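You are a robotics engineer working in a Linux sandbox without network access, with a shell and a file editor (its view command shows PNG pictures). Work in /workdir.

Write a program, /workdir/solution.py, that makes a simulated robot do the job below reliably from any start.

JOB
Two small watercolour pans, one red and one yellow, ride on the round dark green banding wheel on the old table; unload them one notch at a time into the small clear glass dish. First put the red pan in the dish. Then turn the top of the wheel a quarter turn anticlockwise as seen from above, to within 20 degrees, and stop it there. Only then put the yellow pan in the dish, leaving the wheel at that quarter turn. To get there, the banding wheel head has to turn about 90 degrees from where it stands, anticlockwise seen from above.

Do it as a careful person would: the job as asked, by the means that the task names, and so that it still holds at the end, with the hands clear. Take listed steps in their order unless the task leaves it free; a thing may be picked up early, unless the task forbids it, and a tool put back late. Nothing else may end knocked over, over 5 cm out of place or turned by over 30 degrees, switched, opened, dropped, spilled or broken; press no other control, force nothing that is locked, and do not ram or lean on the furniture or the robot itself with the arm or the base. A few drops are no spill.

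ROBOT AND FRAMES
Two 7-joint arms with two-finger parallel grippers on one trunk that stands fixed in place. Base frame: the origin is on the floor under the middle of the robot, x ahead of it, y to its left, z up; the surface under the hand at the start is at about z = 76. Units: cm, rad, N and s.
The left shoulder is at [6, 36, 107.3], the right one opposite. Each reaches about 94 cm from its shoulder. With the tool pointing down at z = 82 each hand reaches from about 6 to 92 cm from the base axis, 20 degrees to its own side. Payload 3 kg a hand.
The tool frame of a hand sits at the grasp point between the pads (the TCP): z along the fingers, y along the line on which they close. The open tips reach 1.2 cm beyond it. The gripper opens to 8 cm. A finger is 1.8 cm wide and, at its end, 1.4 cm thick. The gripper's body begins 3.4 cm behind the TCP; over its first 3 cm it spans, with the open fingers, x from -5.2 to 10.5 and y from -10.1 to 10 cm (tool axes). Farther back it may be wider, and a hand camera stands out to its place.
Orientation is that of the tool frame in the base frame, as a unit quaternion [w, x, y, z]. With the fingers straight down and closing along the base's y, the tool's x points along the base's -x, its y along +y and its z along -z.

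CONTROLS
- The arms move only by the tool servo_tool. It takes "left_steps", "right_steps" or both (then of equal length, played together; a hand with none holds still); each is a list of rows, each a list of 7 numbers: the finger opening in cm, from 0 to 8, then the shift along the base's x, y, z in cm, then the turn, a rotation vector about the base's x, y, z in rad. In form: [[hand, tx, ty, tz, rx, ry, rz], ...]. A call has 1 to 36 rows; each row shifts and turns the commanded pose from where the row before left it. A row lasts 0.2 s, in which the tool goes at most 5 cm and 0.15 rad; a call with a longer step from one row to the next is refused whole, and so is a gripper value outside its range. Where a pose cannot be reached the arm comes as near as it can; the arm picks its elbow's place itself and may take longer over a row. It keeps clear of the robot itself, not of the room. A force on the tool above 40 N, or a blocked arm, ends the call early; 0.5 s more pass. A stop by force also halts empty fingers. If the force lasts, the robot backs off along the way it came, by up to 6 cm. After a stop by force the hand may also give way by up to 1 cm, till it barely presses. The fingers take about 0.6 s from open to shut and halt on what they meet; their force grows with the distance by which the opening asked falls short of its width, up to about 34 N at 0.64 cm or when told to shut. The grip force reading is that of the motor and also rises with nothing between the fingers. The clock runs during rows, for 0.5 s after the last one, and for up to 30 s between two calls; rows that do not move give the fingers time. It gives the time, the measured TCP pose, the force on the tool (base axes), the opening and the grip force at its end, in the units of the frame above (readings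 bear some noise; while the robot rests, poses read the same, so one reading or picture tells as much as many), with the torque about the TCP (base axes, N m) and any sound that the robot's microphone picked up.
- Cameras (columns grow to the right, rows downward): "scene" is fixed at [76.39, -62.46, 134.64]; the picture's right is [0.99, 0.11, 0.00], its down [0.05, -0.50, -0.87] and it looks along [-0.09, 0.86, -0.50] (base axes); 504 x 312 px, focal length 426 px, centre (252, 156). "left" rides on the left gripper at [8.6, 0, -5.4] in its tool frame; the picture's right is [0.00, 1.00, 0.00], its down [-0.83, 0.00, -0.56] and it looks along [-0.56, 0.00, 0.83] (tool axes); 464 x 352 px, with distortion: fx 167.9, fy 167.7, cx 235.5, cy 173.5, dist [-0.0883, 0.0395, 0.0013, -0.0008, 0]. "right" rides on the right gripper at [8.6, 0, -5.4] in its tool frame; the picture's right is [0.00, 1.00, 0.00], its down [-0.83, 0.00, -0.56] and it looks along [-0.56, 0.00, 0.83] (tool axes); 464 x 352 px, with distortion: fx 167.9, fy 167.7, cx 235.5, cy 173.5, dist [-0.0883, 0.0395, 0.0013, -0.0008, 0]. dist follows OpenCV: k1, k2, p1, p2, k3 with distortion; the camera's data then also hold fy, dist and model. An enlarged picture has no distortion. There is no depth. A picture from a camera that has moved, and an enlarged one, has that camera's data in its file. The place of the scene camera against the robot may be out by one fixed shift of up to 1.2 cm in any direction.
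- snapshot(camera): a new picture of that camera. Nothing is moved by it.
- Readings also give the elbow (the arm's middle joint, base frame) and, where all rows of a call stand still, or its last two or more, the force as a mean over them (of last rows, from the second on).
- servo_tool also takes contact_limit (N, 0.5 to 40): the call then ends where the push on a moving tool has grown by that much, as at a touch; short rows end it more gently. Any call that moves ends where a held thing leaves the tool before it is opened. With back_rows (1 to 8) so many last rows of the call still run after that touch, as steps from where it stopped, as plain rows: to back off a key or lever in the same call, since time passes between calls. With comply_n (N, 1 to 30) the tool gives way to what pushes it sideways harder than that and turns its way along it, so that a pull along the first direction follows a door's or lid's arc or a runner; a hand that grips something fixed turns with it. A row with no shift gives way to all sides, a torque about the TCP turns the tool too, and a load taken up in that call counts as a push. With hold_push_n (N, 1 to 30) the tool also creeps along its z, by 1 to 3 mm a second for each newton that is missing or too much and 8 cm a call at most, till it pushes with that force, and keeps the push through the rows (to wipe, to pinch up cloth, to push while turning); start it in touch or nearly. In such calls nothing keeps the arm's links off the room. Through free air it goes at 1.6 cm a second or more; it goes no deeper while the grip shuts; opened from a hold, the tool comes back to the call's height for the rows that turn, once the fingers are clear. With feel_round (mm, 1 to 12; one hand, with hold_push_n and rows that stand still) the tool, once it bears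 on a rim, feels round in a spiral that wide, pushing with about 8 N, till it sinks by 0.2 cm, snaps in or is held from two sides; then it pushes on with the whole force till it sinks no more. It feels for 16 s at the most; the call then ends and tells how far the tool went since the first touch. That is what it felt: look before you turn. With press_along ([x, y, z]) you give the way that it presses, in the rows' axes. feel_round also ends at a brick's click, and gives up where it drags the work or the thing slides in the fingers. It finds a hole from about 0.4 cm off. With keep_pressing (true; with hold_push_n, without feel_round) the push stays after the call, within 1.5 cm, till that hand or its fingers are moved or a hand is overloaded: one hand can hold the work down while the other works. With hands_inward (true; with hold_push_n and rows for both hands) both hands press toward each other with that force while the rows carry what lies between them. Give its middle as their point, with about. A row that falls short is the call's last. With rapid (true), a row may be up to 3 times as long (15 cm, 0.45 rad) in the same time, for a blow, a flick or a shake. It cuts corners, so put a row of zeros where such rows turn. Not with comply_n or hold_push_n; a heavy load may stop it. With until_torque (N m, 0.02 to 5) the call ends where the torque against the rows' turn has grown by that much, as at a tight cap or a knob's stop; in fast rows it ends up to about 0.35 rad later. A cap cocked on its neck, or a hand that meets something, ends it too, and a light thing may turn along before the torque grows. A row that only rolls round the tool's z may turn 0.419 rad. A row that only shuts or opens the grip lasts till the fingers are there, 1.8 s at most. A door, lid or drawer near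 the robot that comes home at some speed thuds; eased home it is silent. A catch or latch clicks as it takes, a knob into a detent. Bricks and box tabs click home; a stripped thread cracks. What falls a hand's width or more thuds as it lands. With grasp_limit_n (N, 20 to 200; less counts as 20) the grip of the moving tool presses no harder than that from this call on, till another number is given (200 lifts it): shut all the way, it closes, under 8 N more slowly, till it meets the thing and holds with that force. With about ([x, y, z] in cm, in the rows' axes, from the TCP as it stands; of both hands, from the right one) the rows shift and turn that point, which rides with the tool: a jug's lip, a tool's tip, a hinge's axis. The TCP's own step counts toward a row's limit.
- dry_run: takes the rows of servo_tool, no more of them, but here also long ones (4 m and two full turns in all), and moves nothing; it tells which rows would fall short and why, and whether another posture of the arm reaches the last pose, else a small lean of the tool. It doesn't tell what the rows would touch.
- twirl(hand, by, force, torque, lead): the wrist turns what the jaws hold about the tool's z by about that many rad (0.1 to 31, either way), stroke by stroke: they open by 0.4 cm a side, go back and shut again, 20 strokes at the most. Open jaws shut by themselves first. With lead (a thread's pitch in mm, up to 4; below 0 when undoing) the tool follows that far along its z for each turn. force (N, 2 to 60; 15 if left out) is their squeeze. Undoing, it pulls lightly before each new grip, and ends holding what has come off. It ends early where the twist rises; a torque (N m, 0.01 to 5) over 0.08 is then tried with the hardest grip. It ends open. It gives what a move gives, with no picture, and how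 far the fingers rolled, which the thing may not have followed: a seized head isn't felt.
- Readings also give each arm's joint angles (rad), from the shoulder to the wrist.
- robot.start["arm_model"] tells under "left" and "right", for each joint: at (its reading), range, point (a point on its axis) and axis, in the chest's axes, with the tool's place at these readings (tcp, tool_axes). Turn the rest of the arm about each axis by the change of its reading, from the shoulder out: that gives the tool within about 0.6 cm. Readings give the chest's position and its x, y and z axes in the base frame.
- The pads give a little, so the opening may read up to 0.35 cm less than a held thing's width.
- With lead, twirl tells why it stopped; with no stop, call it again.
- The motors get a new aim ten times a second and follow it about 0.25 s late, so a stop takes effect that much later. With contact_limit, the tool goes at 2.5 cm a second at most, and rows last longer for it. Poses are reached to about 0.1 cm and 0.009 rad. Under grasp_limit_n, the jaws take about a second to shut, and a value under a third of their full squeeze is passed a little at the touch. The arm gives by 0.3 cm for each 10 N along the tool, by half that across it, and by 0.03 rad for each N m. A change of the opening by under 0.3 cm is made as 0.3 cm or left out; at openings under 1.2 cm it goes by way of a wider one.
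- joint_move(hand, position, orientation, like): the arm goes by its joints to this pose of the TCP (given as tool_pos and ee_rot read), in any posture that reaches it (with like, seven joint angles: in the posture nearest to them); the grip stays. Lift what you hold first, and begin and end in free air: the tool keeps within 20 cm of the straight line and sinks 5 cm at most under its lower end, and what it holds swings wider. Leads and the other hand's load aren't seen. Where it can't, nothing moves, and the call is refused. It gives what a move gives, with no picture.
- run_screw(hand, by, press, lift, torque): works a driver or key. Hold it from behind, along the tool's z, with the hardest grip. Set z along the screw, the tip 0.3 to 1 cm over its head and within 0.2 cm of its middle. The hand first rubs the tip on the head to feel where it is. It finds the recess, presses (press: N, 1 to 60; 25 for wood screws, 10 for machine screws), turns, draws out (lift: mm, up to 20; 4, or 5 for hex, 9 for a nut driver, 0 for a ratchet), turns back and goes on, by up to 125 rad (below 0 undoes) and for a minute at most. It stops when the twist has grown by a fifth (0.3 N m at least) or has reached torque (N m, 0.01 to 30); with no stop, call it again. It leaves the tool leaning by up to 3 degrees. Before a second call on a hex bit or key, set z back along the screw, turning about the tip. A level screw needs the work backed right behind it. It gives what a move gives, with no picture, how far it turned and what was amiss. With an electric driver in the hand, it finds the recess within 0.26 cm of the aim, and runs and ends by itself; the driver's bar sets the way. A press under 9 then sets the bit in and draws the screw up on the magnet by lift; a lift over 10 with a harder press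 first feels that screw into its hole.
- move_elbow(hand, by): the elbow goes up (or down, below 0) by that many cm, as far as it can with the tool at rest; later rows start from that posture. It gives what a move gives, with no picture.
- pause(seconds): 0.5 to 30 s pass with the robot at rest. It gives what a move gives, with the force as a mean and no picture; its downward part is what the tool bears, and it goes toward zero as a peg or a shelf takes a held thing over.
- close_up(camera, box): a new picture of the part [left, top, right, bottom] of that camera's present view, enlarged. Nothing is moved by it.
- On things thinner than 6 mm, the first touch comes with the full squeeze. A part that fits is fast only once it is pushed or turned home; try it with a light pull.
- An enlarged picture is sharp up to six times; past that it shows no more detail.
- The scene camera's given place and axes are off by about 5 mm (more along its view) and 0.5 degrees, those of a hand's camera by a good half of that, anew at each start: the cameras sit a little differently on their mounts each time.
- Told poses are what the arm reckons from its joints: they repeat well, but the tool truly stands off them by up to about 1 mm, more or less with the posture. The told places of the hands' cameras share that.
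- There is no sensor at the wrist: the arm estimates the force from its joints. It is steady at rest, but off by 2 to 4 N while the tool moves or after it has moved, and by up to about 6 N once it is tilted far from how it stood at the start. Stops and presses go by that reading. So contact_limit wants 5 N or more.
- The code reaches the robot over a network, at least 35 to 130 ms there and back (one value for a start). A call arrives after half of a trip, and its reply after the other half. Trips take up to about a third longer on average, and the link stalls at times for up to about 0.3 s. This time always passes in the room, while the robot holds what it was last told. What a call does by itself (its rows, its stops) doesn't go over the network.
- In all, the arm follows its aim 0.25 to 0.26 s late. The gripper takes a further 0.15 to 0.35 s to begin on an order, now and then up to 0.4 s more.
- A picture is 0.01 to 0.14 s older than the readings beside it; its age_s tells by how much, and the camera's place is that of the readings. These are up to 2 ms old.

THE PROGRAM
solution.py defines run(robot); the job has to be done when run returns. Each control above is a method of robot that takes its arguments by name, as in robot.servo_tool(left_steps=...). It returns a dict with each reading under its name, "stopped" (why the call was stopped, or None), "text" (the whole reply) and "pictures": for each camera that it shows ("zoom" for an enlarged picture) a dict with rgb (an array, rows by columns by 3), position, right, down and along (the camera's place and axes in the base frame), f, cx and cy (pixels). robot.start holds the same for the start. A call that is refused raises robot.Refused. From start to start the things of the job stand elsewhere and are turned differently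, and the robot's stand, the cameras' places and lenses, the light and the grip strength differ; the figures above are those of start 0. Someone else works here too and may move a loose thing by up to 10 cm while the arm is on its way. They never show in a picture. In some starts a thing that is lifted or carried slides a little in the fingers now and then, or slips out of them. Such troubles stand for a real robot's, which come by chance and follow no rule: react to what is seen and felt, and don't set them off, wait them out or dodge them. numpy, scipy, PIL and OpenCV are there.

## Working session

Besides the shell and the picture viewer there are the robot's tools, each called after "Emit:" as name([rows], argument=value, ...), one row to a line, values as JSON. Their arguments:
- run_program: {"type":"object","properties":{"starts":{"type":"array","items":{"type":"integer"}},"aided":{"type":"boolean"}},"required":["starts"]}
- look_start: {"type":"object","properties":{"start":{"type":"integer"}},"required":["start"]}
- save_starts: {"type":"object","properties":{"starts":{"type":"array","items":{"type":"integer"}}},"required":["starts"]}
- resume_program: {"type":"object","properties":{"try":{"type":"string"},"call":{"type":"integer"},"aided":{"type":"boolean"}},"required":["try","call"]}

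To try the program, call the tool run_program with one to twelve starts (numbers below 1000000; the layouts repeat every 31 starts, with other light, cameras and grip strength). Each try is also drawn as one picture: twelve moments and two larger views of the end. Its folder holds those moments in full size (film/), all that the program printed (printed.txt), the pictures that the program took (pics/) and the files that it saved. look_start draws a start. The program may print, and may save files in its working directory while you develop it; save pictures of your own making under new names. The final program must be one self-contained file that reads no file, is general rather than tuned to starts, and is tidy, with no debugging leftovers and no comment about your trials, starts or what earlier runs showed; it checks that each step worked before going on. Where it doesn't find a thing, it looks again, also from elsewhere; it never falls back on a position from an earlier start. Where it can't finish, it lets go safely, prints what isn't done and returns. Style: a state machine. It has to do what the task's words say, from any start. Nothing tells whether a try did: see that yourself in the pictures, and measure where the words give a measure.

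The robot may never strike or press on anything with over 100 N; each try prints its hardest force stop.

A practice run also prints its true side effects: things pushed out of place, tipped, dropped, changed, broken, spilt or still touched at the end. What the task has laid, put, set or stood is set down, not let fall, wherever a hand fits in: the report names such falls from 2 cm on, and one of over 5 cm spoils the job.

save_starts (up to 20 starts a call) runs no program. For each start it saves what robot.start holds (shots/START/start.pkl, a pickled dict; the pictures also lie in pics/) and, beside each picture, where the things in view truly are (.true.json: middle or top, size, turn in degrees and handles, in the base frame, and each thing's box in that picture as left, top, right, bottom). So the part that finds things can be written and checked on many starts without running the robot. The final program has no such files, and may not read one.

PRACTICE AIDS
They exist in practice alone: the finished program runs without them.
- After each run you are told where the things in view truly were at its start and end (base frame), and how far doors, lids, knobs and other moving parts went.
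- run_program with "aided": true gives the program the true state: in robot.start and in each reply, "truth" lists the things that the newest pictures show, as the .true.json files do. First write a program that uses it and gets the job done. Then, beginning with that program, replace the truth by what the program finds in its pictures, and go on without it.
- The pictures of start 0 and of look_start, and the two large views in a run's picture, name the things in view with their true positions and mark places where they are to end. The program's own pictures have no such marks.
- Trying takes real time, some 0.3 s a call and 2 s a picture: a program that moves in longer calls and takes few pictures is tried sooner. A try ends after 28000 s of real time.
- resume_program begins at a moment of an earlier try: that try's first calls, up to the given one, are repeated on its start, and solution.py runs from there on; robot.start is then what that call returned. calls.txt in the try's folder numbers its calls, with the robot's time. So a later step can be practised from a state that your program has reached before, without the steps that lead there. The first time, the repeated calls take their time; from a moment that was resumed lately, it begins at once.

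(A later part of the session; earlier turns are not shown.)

View /workdir/v/h.png

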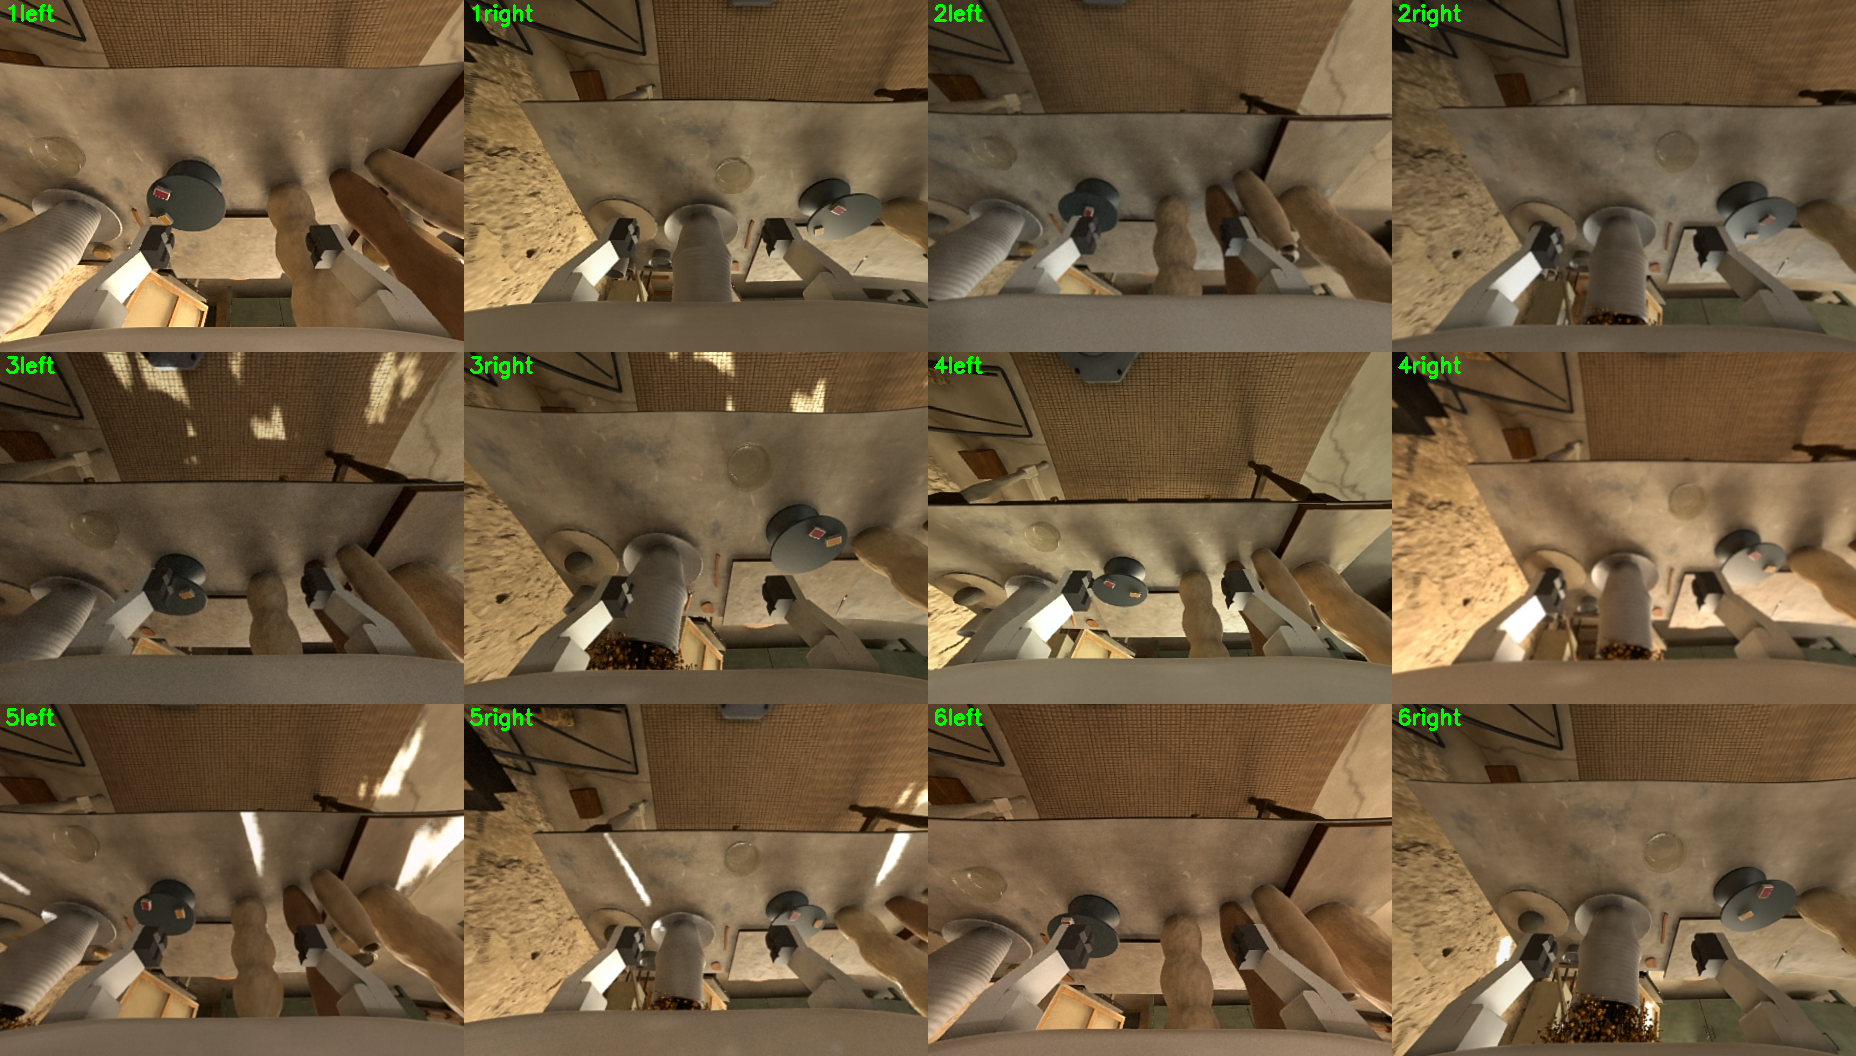

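```bash
cd /workdir; cat > tab2.py <<'E'
import pickle,json,glob,numpy as np
from scipy.spatial.transform import Rotation as R
L=np.array([6,36.]);Rr=np.array([6,-36.])
def load(s):
    th=[]
    for c in ['scene','left','right']:
        for t in json.load(open(f'shots/{s}/pics/000_{c}.true.json'))['things']:
            if not any(u['name']==t['name'] and u['centre']==t['centre'] for u in th): th.append(t)
    return th
if __name__=='__main__':
  for s in range(31):
    d=pickle.load(open(f'shots/{s}/start.pkl','rb'))
    th=load(s)
    w=np.array([t for t in th if t['name']=='banding wheel head'][0]['centre'][:2])
    di=np.array([t for t in th if 'dish' in t['name']][0]['centre'][:2])
    ps=sorted([t for t in th if 'pan' in t['name']],key=lambda t:t['centre'][0])
    r=np.array(ps[0]['centre'][:2]);y=np.array(ps[1]['centre'][:2]);v=y-w;y2=w+[-v[1],v[0]]
    n=np.linalg.norm
    o=''
    for h in ['left','right']:
        q=d[h+'_ee_rot'];M=R.from_quat([*q[1:],q[0]]).as_matrix();p=d['pictures'][h]
        o+=f" {np.round(M.T@(p['position']-d[h+'_tool_pos']),1)} {np.round(M.T@p['along'],2)}"
    print(f"{s:2d} L: red {n(r-L):.1f} yel {n(y2-L):.1f} dish {n(di-L):.1f} | R: red {n(r-Rr):.1f} yel {n(y2-Rr):.1f} dish {n(di-Rr):.1f} | r {n(r-w):.1f} {n(v):.1f} sep {n(r-y):.1f}",o)
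E
python3 tab2.py
cat > solution.py <<'E'
import numpy as np, cv2
def run(robot):
    for i,b in enumerate([[30,60,200,230],[280,150,400,300]]):
        r=robot.close_up(camera='scene',box=b)
        print(r['text'], r['pictures']['zoom']['rgb'].shape, {k:v for k,v in r['pictures']['zoom'].items() if k!='rgb'})
    r=robot.close_up(camera='right',box=[250,170,410,280])
    print(r['text'], r['pictures']['zoom']['rgb'].shape, {k:v for k,v in r['pictures']['zoom'].items() if k!='rgb'})
    r=robot.dry_run(left_steps=[[8,38,-13,-20,0,0,0]])
    print(r)
    r=robot.dry_run(left_steps=[[8,38,-13,-20,0,-0.5,0]])
    print(r)
    r=robot.servo_tool(right_steps=[[8,0,0,0,0,0,0]])
    print(r['text'],r.keys(),r['pictures'].keys())
E
```

```text
 0 L: red 83.6 yel 79.0 dish 87.7 | R: red 90.0 yel 90.1 dish 84.6 | r 5.8 5.4 sep 10.9  [ 8.7  0.  -5.4] [-0.56  0.    0.83] [ 8.7 -0.  -5.3] [-0.56  0.    0.83]
 1 L: red 76.2 yel 83.9 dish 84.5 | R: red 84.0 yel 97.0 dish 68.2 | r 6.5 6.6 sep 8.5  [ 8.6  0.1 -5.4] [-0.56 -0.    0.83] [ 8.8 -0.1 -5.3] [-0.56  0.    0.83]
 2 L: red 83.4 yel 84.6 dish 81.8 | R: red 90.8 yel 94.7 dish 65.8 | r 2.3 4.6 sep 6.8  [ 8.6  0.1 -5.5] [-0.56  0.    0.83] [ 8.8  0.1 -5.3] [-0.56  0.    0.83]
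 3 L: red 74.4 yel 76.0 dish 70.3 | R: red 85.7 yel 84.9 dish 66.8 | r 5.4 5.5 sep 5.6  [ 8.7  0.  -5.4] [-0.56 -0.    0.83] [ 8.8 -0.1 -5.3] [-0.56 -0.    0.83]
 4 L: red 78.1 yel 78.1 dish 74.1 | R: red 91.4 yel 93.2 dish 70.1 | r 6.1 5.0 sep 9.2  [ 8.6  0.  -5.4] [-0.56 -0.    0.83] [ 8.8  0.  -5.4] [-0.56  0.    0.83]
 5 L: red 81.6 yel 81.4 dish 76.8 | R: red 85.5 yel 86.3 dish 64.2 | r 6.7 5.9 sep 9.5  [ 8.7  0.  -5.5] [-0.56  0.    0.83] [ 8.7 -0.1 -5.3] [-0.56  0.    0.83]
 6 L: red 80.0 yel 88.2 dish 86.0 | R: red 85.7 yel 95.4 dish 70.6 | r 6.8 3.2 sep 7.9  [ 8.8  0.  -5.3] [-0.56  0.    0.83] [ 8.6  0.2 -5.3] [-0.56  0.    0.83]
 7 L: red 78.9 yel 76.0 dish 75.7 | R: red 86.0 yel 87.2 dish 63.3 | r 5.4 3.7 sep 8.8  [ 8.6  0.  -5.5] [-0.56  0.    0.83] [ 8.8  0.  -5.3] [-0.56  0.    0.83]
 8 L: red 74.8 yel 82.1 dish 72.0 | R: red 86.4 yel 94.9 dish 60.0 | r 4.8 4.5 sep 8.3  [ 8.6  0.  -5.5] [-0.56 -0.    0.83] [ 8.7 -0.2 -5.3] [-0.56 -0.    0.83]
 9 L: red 75.8 yel 70.7 dish 67.3 | R: red 90.7 yel 89.2 dish 70.9 | r 2.7 7.5 sep 9.4  [ 8.6 -0.  -5.4] [-0.56  0.    0.83] [ 8.5  0.1 -5.3] [-0.56  0.    0.83]
10 L: red 78.2 yel 83.2 dish 82.3 | R: red 86.0 yel 96.4 dish 67.4 | r 4.9 6.0 sep 6.2  [ 8.6  0.  -5.5] [-0.56  0.    0.83] [ 8.8 -0.  -5.3] [-0.56  0.    0.83]
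11 L: red 74.9 yel 75.8 dish 69.4 | R: red 84.5 yel 92.2 dish 69.5 | r 6.0 6.5 sep 12.4  [ 8.7 -0.  -5.5] [-0.56 -0.    0.83] [ 8.6 -0.2 -5.3] [-0.56 -0.    0.83]
12 L: red 75.9 yel 81.4 dish 75.4 | R: red 84.9 yel 93.0 dish 67.9 | r 5.5 2.6 sep 5.7  [ 8.6 -0.  -5.5] [-0.56  0.    0.83] [ 8.5 -0.1 -5.4] [-0.56  0.    0.83]
13 L: red 77.2 yel 74.5 dish 73.4 | R: red 90.2 yel 89.3 dish 68.4 | r 2.7 5.6 sep 5.9  [ 8.7  0.  -5.4] [-0.56  0.    0.83] [ 8.7 -0.1 -5.2] [-0.56  0.    0.83]
14 L: red 77.7 yel 77.2 dish 75.4 | R: red 91.3 yel 89.3 dish 71.8 | r 6.6 7.1 sep 8.0  [ 8.6 -0.  -5.4] [-0.56 -0.    0.83] [ 8.5  0.1 -5.3] [-0.56 -0.    0.83]
15 L: red 75.7 yel 76.2 dish 73.0 | R: red 84.7 yel 87.7 dish 66.2 | r 5.7 3.3 sep 8.0  [ 8.6 -0.  -5.4] [-0.56  0.    0.83] [ 8.5  0.1 -5.3] [-0.56  0.    0.83]
16 L: red 82.2 yel 84.1 dish 79.4 | R: red 87.4 yel 93.8 dish 64.3 | r 4.8 3.9 sep 8.6  [ 8.6 -0.  -5.5] [-0.56  0.    0.83] [ 8.5  0.1 -5.3] [-0.56 -0.    0.83]
17 L: red 81.5 yel 83.7 dish 79.4 | R: red 92.9 yel 98.1 dish 69.9 | r 2.7 5.2 sep 7.9  [ 8.7  0.1 -5.4] [-0.56 -0.    0.83] [ 8.8 -0.  -5.4] [-0.56 -0.    0.83]
18 L: red 77.0 yel 79.8 dish 69.8 | R: red 84.7 yel 93.6 dish 64.3 | r 5.9 4.0 sep 8.3  [ 8.6  0.  -5.5] [-0.56  0.    0.83] [ 8.7  0.1 -5.3] [-0.56 -0.    0.83]
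19 L: red 78.6 yel 78.9 dish 76.3 | R: red 86.0 yel 95.1 dish 66.8 | r 5.1 6.7 sep 9.6  [ 8.7  0.1 -5.5] [-0.56 -0.    0.83] [ 8.8 -0.  -5.3] [-0.56 -0.    0.83]
20 L: red 81.2 yel 82.2 dish 82.2 | R: red 88.0 yel 93.3 dish 68.5 | r 4.8 5.8 sep 10.5  [ 8.6  0.1 -5.5] [-0.56  0.    0.83] [ 8.8  0.1 -5.3] [-0.56  0.    0.83]
21 L: red 74.8 yel 76.1 dish 78.3 | R: red 86.4 yel 93.0 dish 69.3 | r 4.8 7.0 sep 11.7  [ 8.6 -0.  -5.4] [-0.56  0.    0.83] [ 8.4  0.  -5.3] [-0.56  0.    0.83]
22 L: red 74.0 yel 80.0 dish 77.2 | R: red 86.1 yel 98.0 dish 67.1 | r 7.2 5.1 sep 10.0  [ 8.6  0.  -5.5] [-0.56  0.    0.83] [ 8.8 -0.1 -5.3] [-0.56  0.    0.83]
23 L: red 74.6 yel 76.0 dish 78.9 | R: red 87.3 yel 92.8 dish 70.5 | r 5.9 2.5 sep 8.4  [ 8.6  0.1 -5.4] [-0.56 -0.    0.83] [ 8.8  0.  -5.3] [-0.56 -0.    0.83]
24 L: red 81.3 yel 81.2 dish 81.2 | R: red 90.1 yel 93.8 dish 70.8 | r 4.6 3.4 sep 8.0  [ 8.7 -0.  -5.5] [-0.56 -0.    0.83] [ 8.7 -0.2 -5.3] [-0.56 -0.    0.83]
25 L: red 76.2 yel 78.5 dish 75.4 | R: red 89.9 yel 94.7 dish 66.8 | r 3.8 6.5 sep 9.7  [ 8.6  0.  -5.4] [-0.56  0.    0.83] [ 8.6  0.1 -5.3] [-0.56  0.    0.83]
26 L: red 73.5 yel 77.3 dish 75.2 | R: red 84.0 yel 91.1 dish 67.9 | r 6.9 3.5 sep 10.3  [ 8.7  0.  -5.4] [-0.56 -0.    0.83] [ 8.7 -0.2 -5.3] [-0.56  0.    0.83]
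27 L: red 75.4 yel 72.7 dish 77.5 | R: red 84.5 yel 85.5 dish 75.5 | r 5.9 6.8 sep 11.4  [ 8.6  0.  -5.5] [-0.56 -0.    0.83] [ 8.6  0.2 -5.3] [-0.56 -0.    0.83]
28 L: red 77.8 yel 77.7 dish 71.9 | R: red 84.0 yel 92.0 dish 66.0 | r 7.2 3.9 sep 10.2  [ 8.6  0.  -5.5] [-0.56 -0.    0.83] [ 8.6  0.2 -5.4] [-0.56  0.    0.83]
29 L: red 77.3 yel 76.0 dish 75.0 | R: red 89.6 yel 93.5 dish 73.6 | r 4.2 3.1 sep 7.0  [ 8.7 -0.  -5.4] [-0.56  0.    0.83] [ 8.6 -0.1 -5.3] [-0.56  0.    0.83]
30 L: red 75.8 yel 78.3 dish 74.3 | R: red 87.4 yel 96.3 dish 75.4 | r 6.1 4.0 sep 8.5  [ 8.7  0.  -5.5] [-0.56  0.    0.83] [ 8.7 -0.2 -5.3] [-0.56  0.    0.83]
```

Emit:
run_program(starts=[0], aided=true)

```text
start 0: the program ran to its end; ended at 1 s after 6 calls; force stops 0; side effects: none; picture: runs/003_start0/film.png
truly, at the start (base frame, cm): watercolour pan middle [84.7, 7.7, 85.5], turned 163.0 degrees; small glass dish middle [84.2, -3.6, 78.1], turned 37.0 degrees; banding wheel head middle [87.0, 13.0, 84.3], turned to 0.0 degrees (shut 0.0, open 360.0); watercolour pan middle [87.0, 18.4, 85.5], turned 174.0 degrees; dried flower bunch middle [99.1, -25.1, 99.9], turned 180.0 degrees; grey urn middle [98.1, -25.0, 89.7], turned 180.0 degrees
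truly, at the end (base frame, cm): watercolour pan middle [84.7, 7.7, 85.5], turned 163.0 degrees; small glass dish middle [84.2, -3.6, 78.1], turned 37.0 degrees; banding wheel head middle [87.0, 13.0, 84.3], turned to 0.0 degrees (shut 0.0, open 360.0); watercolour pan middle [87.0, 18.4, 85.5], turned 174.0 degrees; dried flower bunch middle [99.1, -25.1, 99.9], turned 180.0 degrees; grey urn middle [98.1, -25.0, 89.7], turned 180.0 degrees
truly, parts that move: banding wheel head turns from 0 (shut) to 360 (open) degrees: 0 at the start, 0 to 0 on the way, 0 at the end
e': [99.1, -25.1, 99.9], 'size': [28.1, 24.5, 45.0], 'yaw': 180.0, 'tilt': 0, 'foot_top_z': [77.4, 122.4]}, {'name': 'grey urn', 'centre': [98.1, -25.0, 89.7], 'size': [16.9, 16.1, 25.8], 'yaw': 180.0, 'tilt': 0, 'foot_top_z': [76.8, 102.6]}], 'pictures': {}}
{'stopped': None, 'text': 'every row is in reach', 'every row is in reach': '', 'truth': [{'name': 'watercolour pan', 'centre': [84.7, 7.7, 85.5], 'size': [2.2, 3.2, 1.0], 'yaw': 163.0, 'tilt': 0, 'foot_top_z': [85.0, 86.0]}, {'name': 'small glass dish', 'centre': [84.2, -3.6, 78.1], 'size': [10.4, 10.4, 4.2], 'yaw': 37.0, 'tilt': 0, 'foot_top_z': [76.0, 80.2]}, {'name': 'banding wheel head', 'centre': [87.0, 13.0, 84.3], 'moves': 'turns', 'axis': [0.0, 0.0, 1.0], 'pivot': [87.0, 13.0, 75.9], 'now': 0.0, 'shut_open': [0.0, 360.0]}, {'name': 'watercolour pan', 'centre': [87.0, 18.4, 85.5], 'size': [2.2, 3.2, 1.0], 'yaw': 174.0, 'tilt': 0, 'foot_top_z': [85.0, 86.0]}, {'name': 'dried flower bunch', 'centre': [99.1, -25.1, 99.9], 'size': [28.1, 24.5, 45.0], 'yaw': 180.0, 'tilt': 0, 'foot_top_z': [77.4, 122.4]}, {'name': 'grey urn', 'centre': [98.1, -25.0, 89.7], 'size': [16.9, 16.1, 25.8], 'yaw': 180.0, 'tilt': 0, 'foot_top_z': [76.8, 102.6]}], 'pictures':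 {}}
time: 1.0
left_tool_pos: [48.33, 26.55, 107.17]
left_ee_rot: [0.0, 0.0, 1.0, 0.0]
left_force: [0.4, -0.1, -0.1]
left_mean force: [0.3, -0.12, -0.11]
left_moment: [0.04, 0.1, -0.07]
left_width: 8.0
left_grip_force: 0.1
left_joint angles: [0.08, -0.346, 0.131, 2.435, 0.051, 1.049, 0.178]
left_elbow: [2.9, 35.2, 139.78]
right_tool_pos: [57.27, -19.08, 106.06]
right_ee_rot: [0.0, 0.0, 1.0, 0.0]
right_force: [-0.2, -0.2, 0.0]
right_mean force: [-0.15, -0.19, 0.02]
right_moment: [0.03, -0.01, 0.0]
right_width: 8.0
right_grip_force: 0.1
right_joint angles: [0.248, -0.012, 0.07, 2.112, 0.002, 1.042, 0.319]
right_elbow: [13.5, -33.49, 139.0]
right joints allow a turn about the tool's z of: [1.745, -3.84]
chest position: [-0.01, 0.01, 107.3]
chest axes: [[1.0, 0.0, 0.0], [0.0, 1.0, 0.0], [0.0, 0.0, 1.0]] dict_keys(['stopped', 'text', 'time', 'left_tool_pos', 'left_ee_rot', 'left_force', 'left_mean force', 'left_moment', 'left_width', 'left_grip_force', 'left_joint angles', 'left_elbow', 'right_tool_pos', 'right_ee_rot', 'right_force', 'right_mean force', 'right_moment', 'right_width', 'right_grip_force', 'right_joint angles', 'right_elbow', "right joints allow a turn about the tool's z of", 'chest position', 'chest axes', 'truth', 'pictures']) dict_keys([])
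```

```bash
cd /workdir; ls -R runs/003_start0; cut -c1-700 runs/003_start0/printed.txt | head -20; cat runs/003_start0/calls.txt
```

```text
runs/003_start0:
calls.txt
film
film.png
pics
printed.txt
solution.py

runs/003_start0/film:
00_0s.png
01_0s.png
02_0s.png
03_0s.png
04_0s.png
05_0s.png
06_1s.png
07_1s.png
08_1s.png
09_1s.png
10_1s.png
11_1s.png

runs/003_start0/pics:
000_left.json
000_left.png
000_right.json
000_right.png
000_scene.json
000_scene.png
001_zoom.json
001_zoom.png
002_zoom.json
002_zoom.png
003_zoom.json
003_zoom.png
1.84 times; it has an f, cx and cy of its own (312, 504, 3) {'position': array([ 76.39, -62.46, 134.64]), 'right': array([0.9943, 0.1068, 0.    ]), 'down': array([ 0.0535, -0.4985, -0.8652]), 'along': array([-0.0924,  0.8603, -0.5014]), 'f': 781.5, 'cx': 462.5, 'cy': 176.2, 'age_s': 0.03}
2.08 times; it has an f, cx and cy of its own (312, 504, 3) {'position': array([ 76.39, -62.46, 134.64]), 'right': array([0.9943, 0.1068, 0.    ]), 'down': array([ 0.0535, -0.4985, -0.8652]), 'along': array([-0.0924,  0.8603, -0.5014]), 'f': 885.7, 'cx': 69.0, 'cy': 12.5, 'age_s': 0.037}
2.74 times; it has an f, cx and cy of its own (354, 464, 3) {'position': array([ 48.52, -19.11, 111.41]), 'right': array([1.5e-03, 1.0e+00, 4.0e-04]), 'down': array([ 0.8265, -0.0014,  0.5629]), 'along': array([ 5.629e-01, -5.000e-04, -8.265e-01]), 'f': 459.5, 'cx': -39.7, 'cy': 30.1, 'age_s': 0.039}
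{'stopped': None, 'text': 'left hand would fall short: row 1 (row 1: the arm is stretched; short by 2.9 cm and 0.0 rad; no clear posture reaches the last pose from here; it does with the tool turned by [0.0, -0.524, 0.0] rad about the base axes)', 'left hand would fall short': 'row 1 (row 1: the arm is stretched; short by 2.9 cm and 0.0 rad; no clear posture reaches the last pose from here; it does with the tool turned by [0.0, -0.524, 0.0] rad about the base axes)', 'truth': [{'name': 'watercolour pan', 'centre': [84.7, 7.7, 85.5], 'size': [2.2, 3.2, 1.0], 'yaw': 163.0, 'tilt': 0, 'foot_top_z': [85.0, 86.0]}, {'name': 'small glass dish', 'centre': [84.2, -3.6, 78.1], 'size': [10.4, 10.4, 4.
{'stopped': None, 'text': 'every row is in reach', 'every row is in reach': '', 'truth': [{'name': 'watercolour pan', 'centre': [84.7, 7.7, 85.5], 'size': [2.2, 3.2, 1.0], 'yaw': 163.0, 'tilt': 0, 'foot_top_z': [85.0, 86.0]}, {'name': 'small glass dish', 'centre': [84.2, -3.6, 78.1], 'size': [10.4, 10.4, 4.2], 'yaw': 37.0, 'tilt': 0, 'foot_top_z': [76.0, 80.2]}, {'name': 'banding wheel head', 'centre': [87.0, 13.0, 84.3], 'moves': 'turns', 'axis': [0.0, 0.0, 1.0], 'pivot': [87.0, 13.0, 75.9], 'now': 0.0, 'shut_open': [0.0, 360.0]}, {'name': 'watercolour pan', 'centre': [87.0, 18.4, 85.5], 'size': [2.2, 3.2, 1.0], 'yaw': 174.0, 'tilt': 0, 'foot_top_z': [85.0, 86.0]}, {'name': 'dried flower bu
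time: 1.0
left_tool_pos: [48.33, 26.55, 107.17]
left_ee_rot: [0.0, 0.0, 1.0, 0.0]
left_force: [0.4, -0.1, -0.1]
left_mean force: [0.3, -0.12, -0.11]
left_moment: [0.04, 0.1, -0.07]
left_width: 8.0
left_grip_force: 0.1
left_joint angles: [0.08, -0.346, 0.131, 2.435, 0.051, 1.049, 0.178]
left_elbow: [2.9, 35.2, 139.78]
right_tool_pos: [57.27, -19.08, 106.06]
right_ee_rot: [0.0, 0.0, 1.0, 0.0]
right_force: [-0.2, -0.2, 0.0]
right_mean force: [-0.15, -0.19, 0.02]
right_moment: [0.03, -0.01, 0.0]
1 0.1 s close_up
2 0.1 s close_up
3 0.2 s close_up
4 0.2 s dry_run
5 0.3 s dry_run
6 1.0 s servo_tool
```

```bash
cd /workdir; python3 -c "
import cv2,numpy as np
a=[cv2.imread(f'runs/003_start0/pics/00{i}_zoom.png') for i in (1,2,3)]
a=[cv2.resize(x,None,fx=1.5,fy=1.5,interpolation=cv2.INTER_CUBIC) for x in a]
cv2.imwrite('v/a.png',np.hstack([a[0],a[1],a[2][:468]]))"
```

```text
(no output)
```

View /workdir/v/a.png

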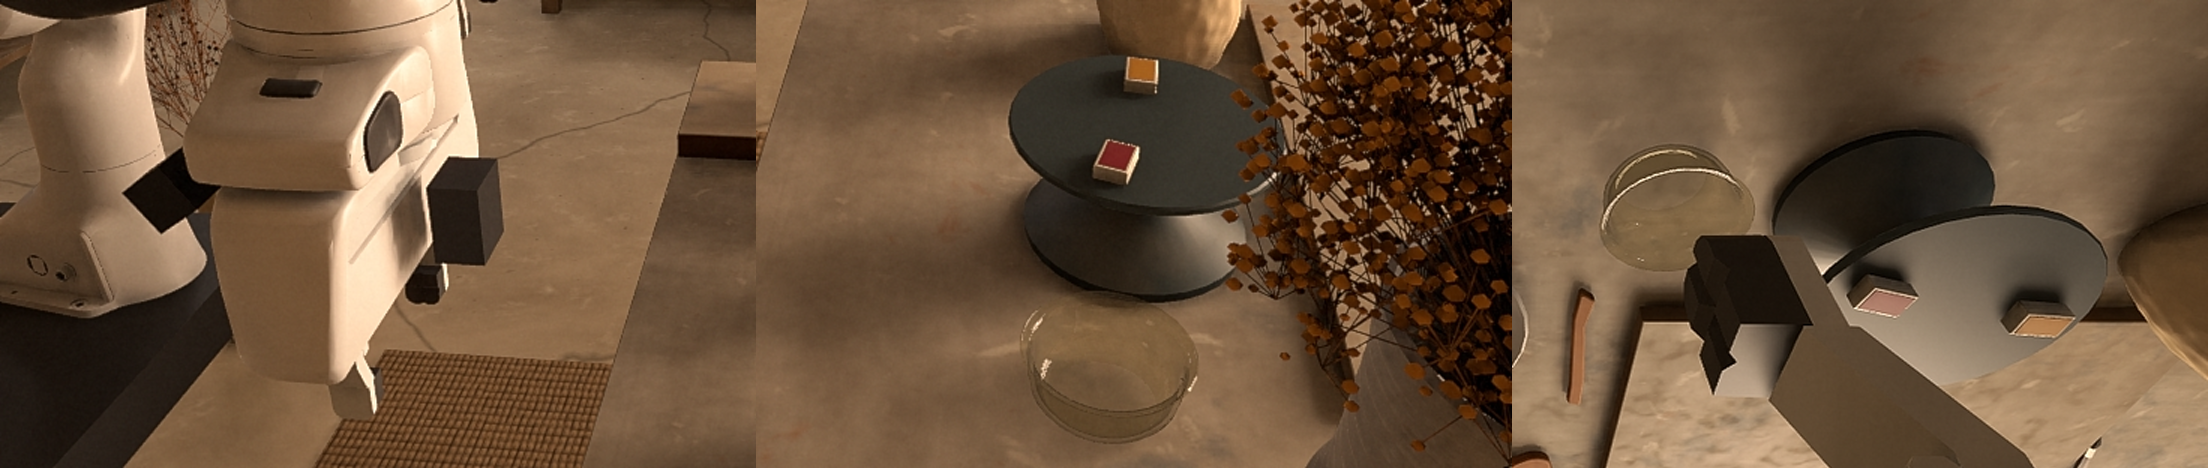

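```bash
cd /workdir; cat > base.py <<'E'
import numpy as np, cv2, pickle
from scipy.spatial.transform import Rotation as Rot
def frame(yaw,lean=0.0):
    return (Rot.from_euler('z',yaw)*Rot.from_euler('y',np.pi-lean)).as_matrix()
def pose(r,h):
    w,x,y,z=r[h+'_ee_rot']
    return np.array(r[h+'_tool_pos'],float),Rot.from_quat([x,y,z,w]).as_matrix()
def project(pic,P):
    d=np.asarray(P,float)-pic['position']
    z=d@pic['along'];x=d@pic['right']/z;y=d@pic['down']/z
    if 'dist' in pic:
        k1,k2,p1,p2,k3=pic['dist'];r2=x*x+y*y;g=1+k1*r2+k2*r2**2+k3*r2**3
        x,y=x*g+2*p1*x*y+p2*(r2+2*x*x),y*g+p1*(r2+2*y*y)+2*p2*x*y
    return np.stack([pic['cx']+pic['f']*x,pic['cy']+pic.get('fy',pic['f'])*y],-1)
class B:
    def __init__(s,robot): s.robot=robot;s.r=robot.start;s.open={'left':8,'right':8}
    def go(s,h,p,R=None,step=3.,rs=0.12,op=None,**k):
        p0,R0=pose(s.r,h)
        if R is None:R=R0
        if op is not None:s.open[h]=op
        rv=Rot.from_matrix(R@R0.T).as_rotvec();d=np.array(p)-p0
        n=int(max(1,np.ceil(np.linalg.norm(d)/step),np.ceil(np.linalg.norm(rv)/rs)))
        rows=[[s.open[h],*map(float,d/n),*map(float,rv/n)]]*n
        for i in range(0,n,36):
            s.r=s.robot.servo_tool(**{h+'_steps':rows[i:i+36]},**k)
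        p1,R1=pose(s.r,h)
        print('go',h,np.round(p,2),'err',np.round(p1-p,2),round(Rot.from_matrix(R@R1.T).magnitude(),3),'stop',s.r['stopped'],'F',s.r[h+'_force'],'q',s.r[h+'_joint angles'],'t',s.r['time'])
        return s.r
    def zoom(s,cam,pic,P,rad):
        c=project(pic,P);dist=np.linalg.norm(np.array(P)-pic['position']);e=rad*pic['f']/dist
        H,W=pic['rgb'].shape[:2]
        box=[int(max(0,c[0]-e*W/H)),int(max(0,c[1]-e)),int(min(W,c[0]+e*W/H)),int(min(H,c[1]+e))]
        return s.robot.close_up(camera=cam,box=box)
E
cat base.py > solution.py; cat >> solution.py <<'E'
def run(robot):
    b=B(robot);sc=robot.start['pictures']['scene']
    p=np.array([62,-15,103.])
    ray=p+[0,0,4]-sc['position'];ray/=np.linalg.norm(ray)
    y=ray;x=np.cross(y,[0,0,-1.]);x/=np.linalg.norm(x);z=np.cross(x,y)
    R=np.stack([x,y,z],1)
    b.go('right',p,R,op=0)
    print(b.r['text'])
    r=b.zoom('scene',sc,p+R@[2,0,-4],9);pickle.dump((b.r,r),open('prof.pkl','wb'))
    b.go('right',[45,-35,108],frame(0))
    b.go('left',[70,15,104],frame(-0.3,0.0))
    b.go('left',[80,13,98],frame(-0.3,0.0))
    pic=robot.snapshot(camera='left')['pictures']['left']
    r=b.zoom('left',pic,[87,13,85],11);pickle.dump((b.r,r),open('w.pkl','wb'))
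    b.go('left',[78,-1,92],frame(-0.45,0.15))
    pic=robot.snapshot(camera='left')['pictures']['left']
    r=b.zoom('left',pic,[84.2,-3.6,78],8);pickle.dump((b.r,r),open('d.pkl','wb'))
E
```

```text
(no output)
```

Emit:
run_program(starts=[0])

```text
start 0: the program ran to its end; ended at 10 s after 10 calls; force stops 0; side effects: none; picture: runs/004_start0/film.png
truly, at the start (base frame, cm): watercolour pan middle [84.7, 7.7, 85.5], turned 163.0 degrees; small glass dish middle [84.2, -3.6, 78.1], turned 37.0 degrees; banding wheel head middle [87.0, 13.0, 84.3], turned to 0.0 degrees (shut 0.0, open 360.0); watercolour pan middle [87.0, 18.4, 85.5], turned 174.0 degrees; dried flower bunch middle [99.1, -25.1, 99.9], turned 180.0 degrees; grey urn middle [98.1, -25.0, 89.7], turned 180.0 degrees
truly, at the end (base frame, cm): watercolour pan middle [84.7, 7.7, 85.5], turned 163.0 degrees; small glass dish middle [84.2, -3.6, 78.1], turned 37.0 degrees; banding wheel head middle [87.0, 13.0, 84.3], turned to 0.0 degrees (shut 0.0, open 360.0); watercolour pan middle [87.0, 18.4, 85.5], turned 174.0 degrees; banding wheel middle [87.0, 13.0, 79.1], turned 180.0 degrees; far table drawer middle [79.5, -7.5, 67.7], slid to 0.0 (shut 0.0, open 31.2); grey urn middle [98.1, -25.0, 89.7], turned 180.0 degrees; modelling tool middle [105.0, -7.5, 76.4], turned -176.0 degrees; dried flower bunch middle [99.1, -25.1, 99.9], turned 180.0 degrees; wide saucer middle [99.5, -25.0, 77.4], turned 180.0 degrees; tall beaded vase middle [91.3, 39.0, 97.5], turned 180.0 degrees
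truly, parts that move: banding wheel head turns from 0 (shut) to 360 (open) degrees: 0 at the start, 0 to 0 on the way, 0 at the end; far table drawer slides from 0 (shut) to 312 (open) mm: 0 at the start, 0 to 0 on the way, 0 at the end; near table drawer slides from 0 (shut) to 312 (open) mm: 0 at the start, 0 to 0 on the way, 0 at the end
go right [ 62. -15. 103.] err [ 0.06  0.08 -0.04] 0.007 stop None F [-2.0, 1.0, 0.2] q [0.386, 0.253, 0.124, 1.866, -0.574, 1.204, 0.468] t 1.6
time: 1.6
left_tool_pos: [48.34, 26.54, 107.15]
left_ee_rot: [0.0, 0.0, 1.0, 0.0]
left_force: [0.7, 0.8, -0.4]
left_moment: [-0.01, 0.3, 0.15]
left_width: 8.0
left_grip_force: 0.1
left_joint angles: [0.08, -0.346, 0.131, 2.435, 0.051, 1.049, 0.178]
left_elbow: [2.9, 35.2, 139.78]
right_tool_pos: [62.06, -14.92, 102.96]
right_ee_rot: [0.038, -0.144, 0.956, -0.251]
right_force: [-2.0, 1.0, 0.2]
right_moment: [-0.09, -0.13, 0.18]
right_width: 0.0
right_grip_force: 23.3
right_joint angles: [0.386, 0.253, 0.124, 1.866, -0.574, 1.204, 0.468]
right_elbow: [20.29, -29.11, 135.77]
right joints allow a turn about the tool's z of: [1.571, -4.189]
chest position: [-0.01, 0.01, 107.3]
chest axes: [[1.0, 0.0, 0.0], [0.0, 1.0, 0.0], [0.0, 0.0, 1.0]]
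go right [ 45 -35 108] err [-0.05 -0.03 -0.02] 0.01 stop None F [0.4, 2.6, 0.6] q [0.183, -0.501, -0.15, 2.545, -0.072, 1.093, 0.089] t 4.0
go left [ 70  15 104] err [-0.07 -0.12  0.01] 0.006 stop None F [0.3, 1.4, -0.4] q [0.161, 0.419, 0.19, 1.578, -0.086, 1.157, 0.07] t 6.3
go left [80 13 98] err [ 0.    0.05 -0.01] 0.006 stop None F [0.8, 0.0, -2.1] q [0.209, 0.867, 0.161, 0.993, -0.122, 1.283, 0.049] t 7.8
go left [78 -1 92] err [0.07 0.05 0.03] 0.002 stop None F [1.4, 1.1, 0.5] q [0.37, 0.969, 0.183, 1.012, -0.18, 1.025, 0.096] t 9.7
```

```bash
cd /workdir; ls runs/004_start0 runs/004_start0/pics; cat > prof.py <<'E'
from base import *
s,r=pickle.load(open('runs/004_start0/prof.pkl','rb'));pic=r['pictures']['zoom'];p,R=pose(s,'right')
k=3;im=cv2.resize(pic['rgb'][:,:,::-1],None,fx=k,fy=k,interpolation=cv2.INTER_CUBIC)
im=(255*(im/255.)**0.6).astype(np.uint8)
for x in range(-6,13,2):
    a=project(pic,[p+R@[x,0,2],p+R@[x,0,-12]])*k;cv2.line(im,tuple(a[0].astype(int)),tuple(a[1].astype(int)),(0,255,0),1);cv2.putText(im,str(x),tuple(a[0].astype(int)),0,.6,(0,255,255),2)
for z in range(-12,3,2):
    a=project(pic,[p+R@[-6,0,z],p+R@[12,0,z]])*k;cv2.line(im,tuple(a[0].astype(int)),tuple(a[1].astype(int)),(0,255,0),1);cv2.putText(im,str(z),tuple(a[0].astype(int)),0,.6,(0,255,255),2)
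cv2.imwrite('v/a.png',im[:,200:1300])
ims=[]
for f in 'wd':
    s,r=pickle.load(open(f'runs/004_start0/{f}.pkl','rb'));pic=r['pictures']['zoom'];print({k:v for k,v in pic.items() if k!='rgb'})
    ims.append(cv2.resize(pic['rgb'][:352,:,::-1],None,fx=1.6,fy=1.6,interpolation=cv2.INTER_CUBIC))
cv2.imwrite('v/b.png',np.hstack(ims))
E
python3 prof.py
```

```text
runs/004_start0:
calls.txt
d.pkl
film
film.png
pics
printed.txt
prof.pkl
solution.py
w.pkl

runs/004_start0/pics:
000_left.json
000_left.png
000_right.json
000_right.png
000_scene.json
000_scene.png
002_zoom.json
002_zoom.png
007_left.json
007_left.png
008_zoom.json
008_zoom.png
010_left.json
010_left.png
011_zoom.json
011_zoom.png
{'position': array([ 71.67,  15.67, 103.37]), 'right': array([ 0.2955,  0.9553, -0.0027]), 'down': array([ 0.7871, -0.2418,  0.5674]), 'along': array([ 0.5414, -0.1698, -0.8234]), 'f': 368.7, 'cx': 199.7, 'cy': 141.5, 'age_s': 0.049}
{'position': array([69.6 ,  3.09, 96.03]), 'right': array([4.358e-01, 9.000e-01, 8.000e-04]), 'down': array([ 0.6598, -0.3202,  0.6798]), 'along': array([ 0.6121, -0.2957, -0.7334]), 'f': 519.5, 'cx': 226.7, 'cy': 190.4, 'age_s': 0.022}
```

View /workdir/v/a.png

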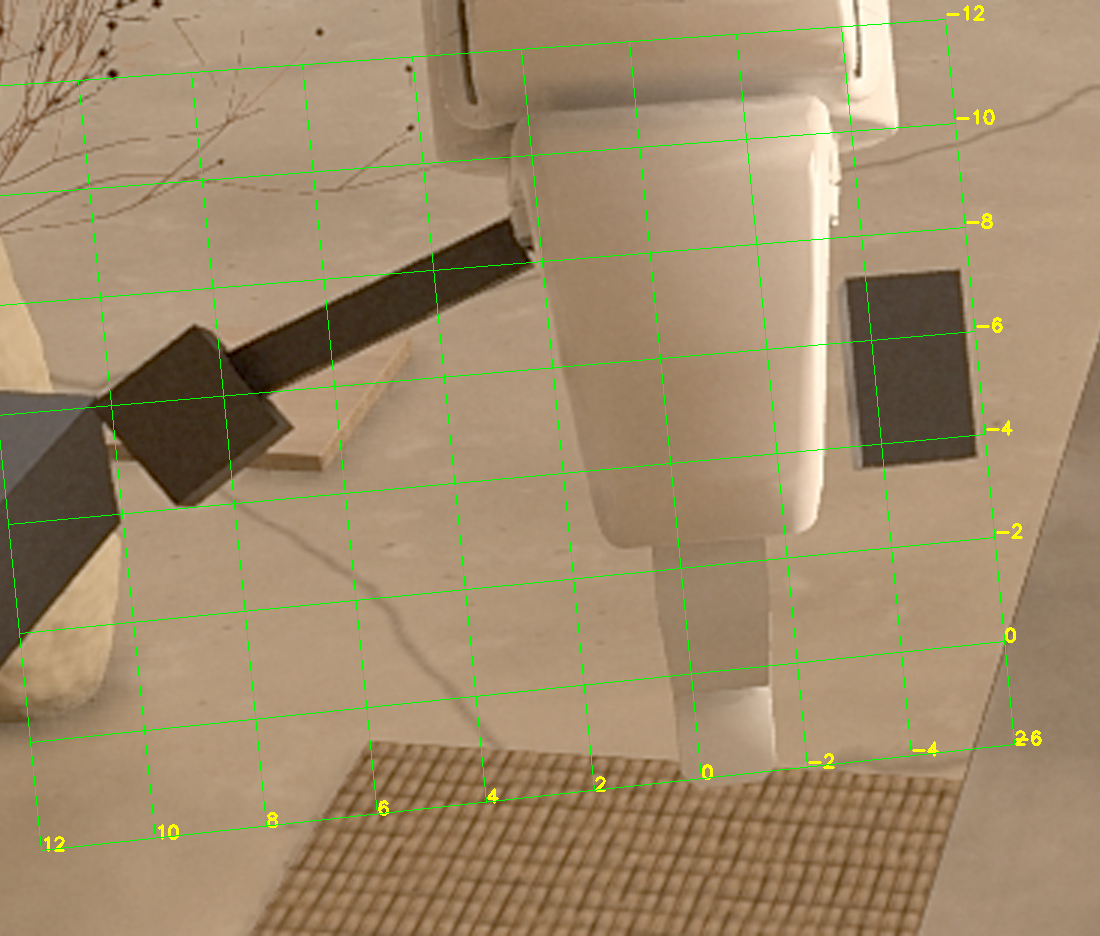

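View /workdir/v/b.png

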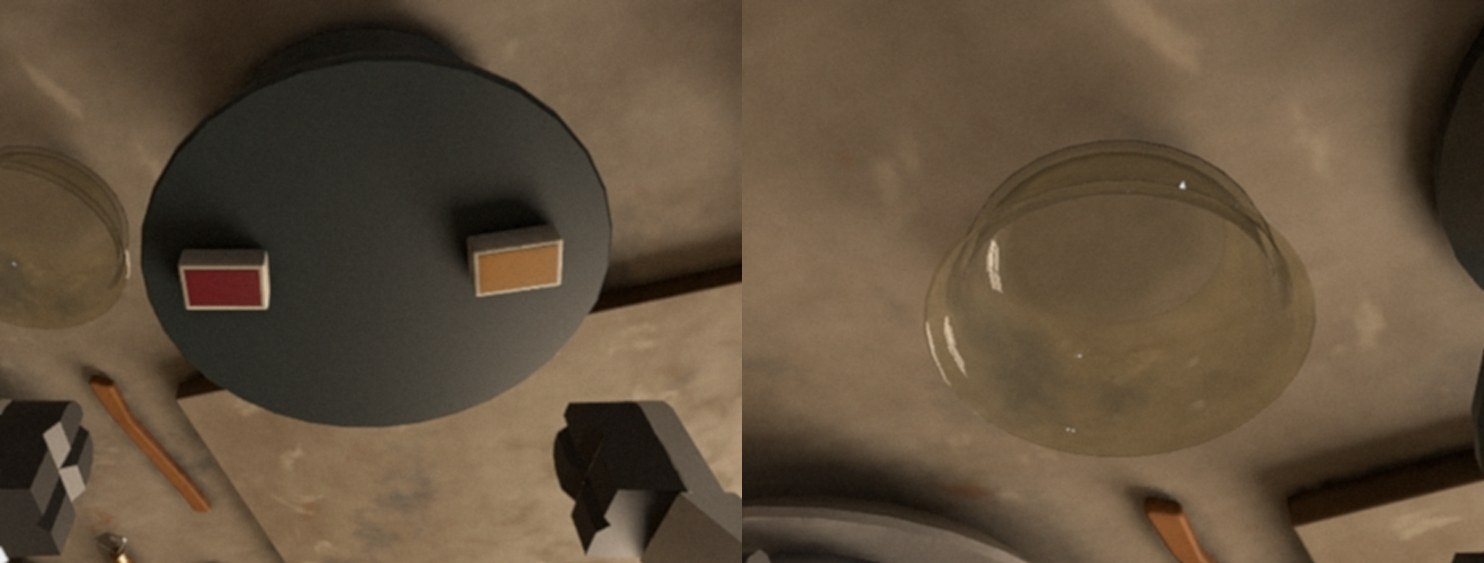

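```bash
cd /workdir; cat > rect.py <<'E'
from base import *
def rect(pic,c,z,half,res):
    g=np.arange(-half,half+1e-6,res)
    X,Y=np.meshgrid(c[0]+g,c[1]+g,indexing='xy')
    uv=project(pic,np.stack([X,Y,np.full_like(X,z)],-1)).astype(np.float32)
    return cv2.remap(pic['rgb'],uv[...,0],uv[...,1],cv2.INTER_LINEAR)
if __name__=='__main__':
    s,r=pickle.load(open(f'runs/004_start0/w.pkl','rb'));pic=r['pictures']['zoom']
    a=rect(pic,(87,13),85,11,0.04).copy()
    for R in (8,8.5,9): cv2.ellipse(a,(275,275),(int(R/0.04),)*2,0,0,360,(0,255,0),1)
    s,r=pickle.load(open(f'runs/004_start0/d.pkl','rb'));pic=r['pictures']['zoom']
    b=cv2.resize(pic['rgb'],None,fx=1.56,fy=1.56,interpolation=cv2.INTER_CUBIC)[:551]
    b=np.clip((b.astype(float)-50)*2,0,255).astype(np.uint8)
    t=np.arange(0,6.28,0.12)
    for R,z,col in((5.2,80.2,(0,255,0)),(4.2,76,(255,0,0)),(3.5,76.4,(0,0,255))):
        for u in project(pic,np.stack([84.2+R*np.cos(t),-3.6+R*np.sin(t),0*t+z],1)): cv2.circle(b,tuple(((u+.5)*1.56).astype(int)),1,col,-1)
    cv2.imwrite('v/a.png',np.hstack([a,b])[:,:,::-1])
E
python3 rect.py
```

```text
(no output)
```

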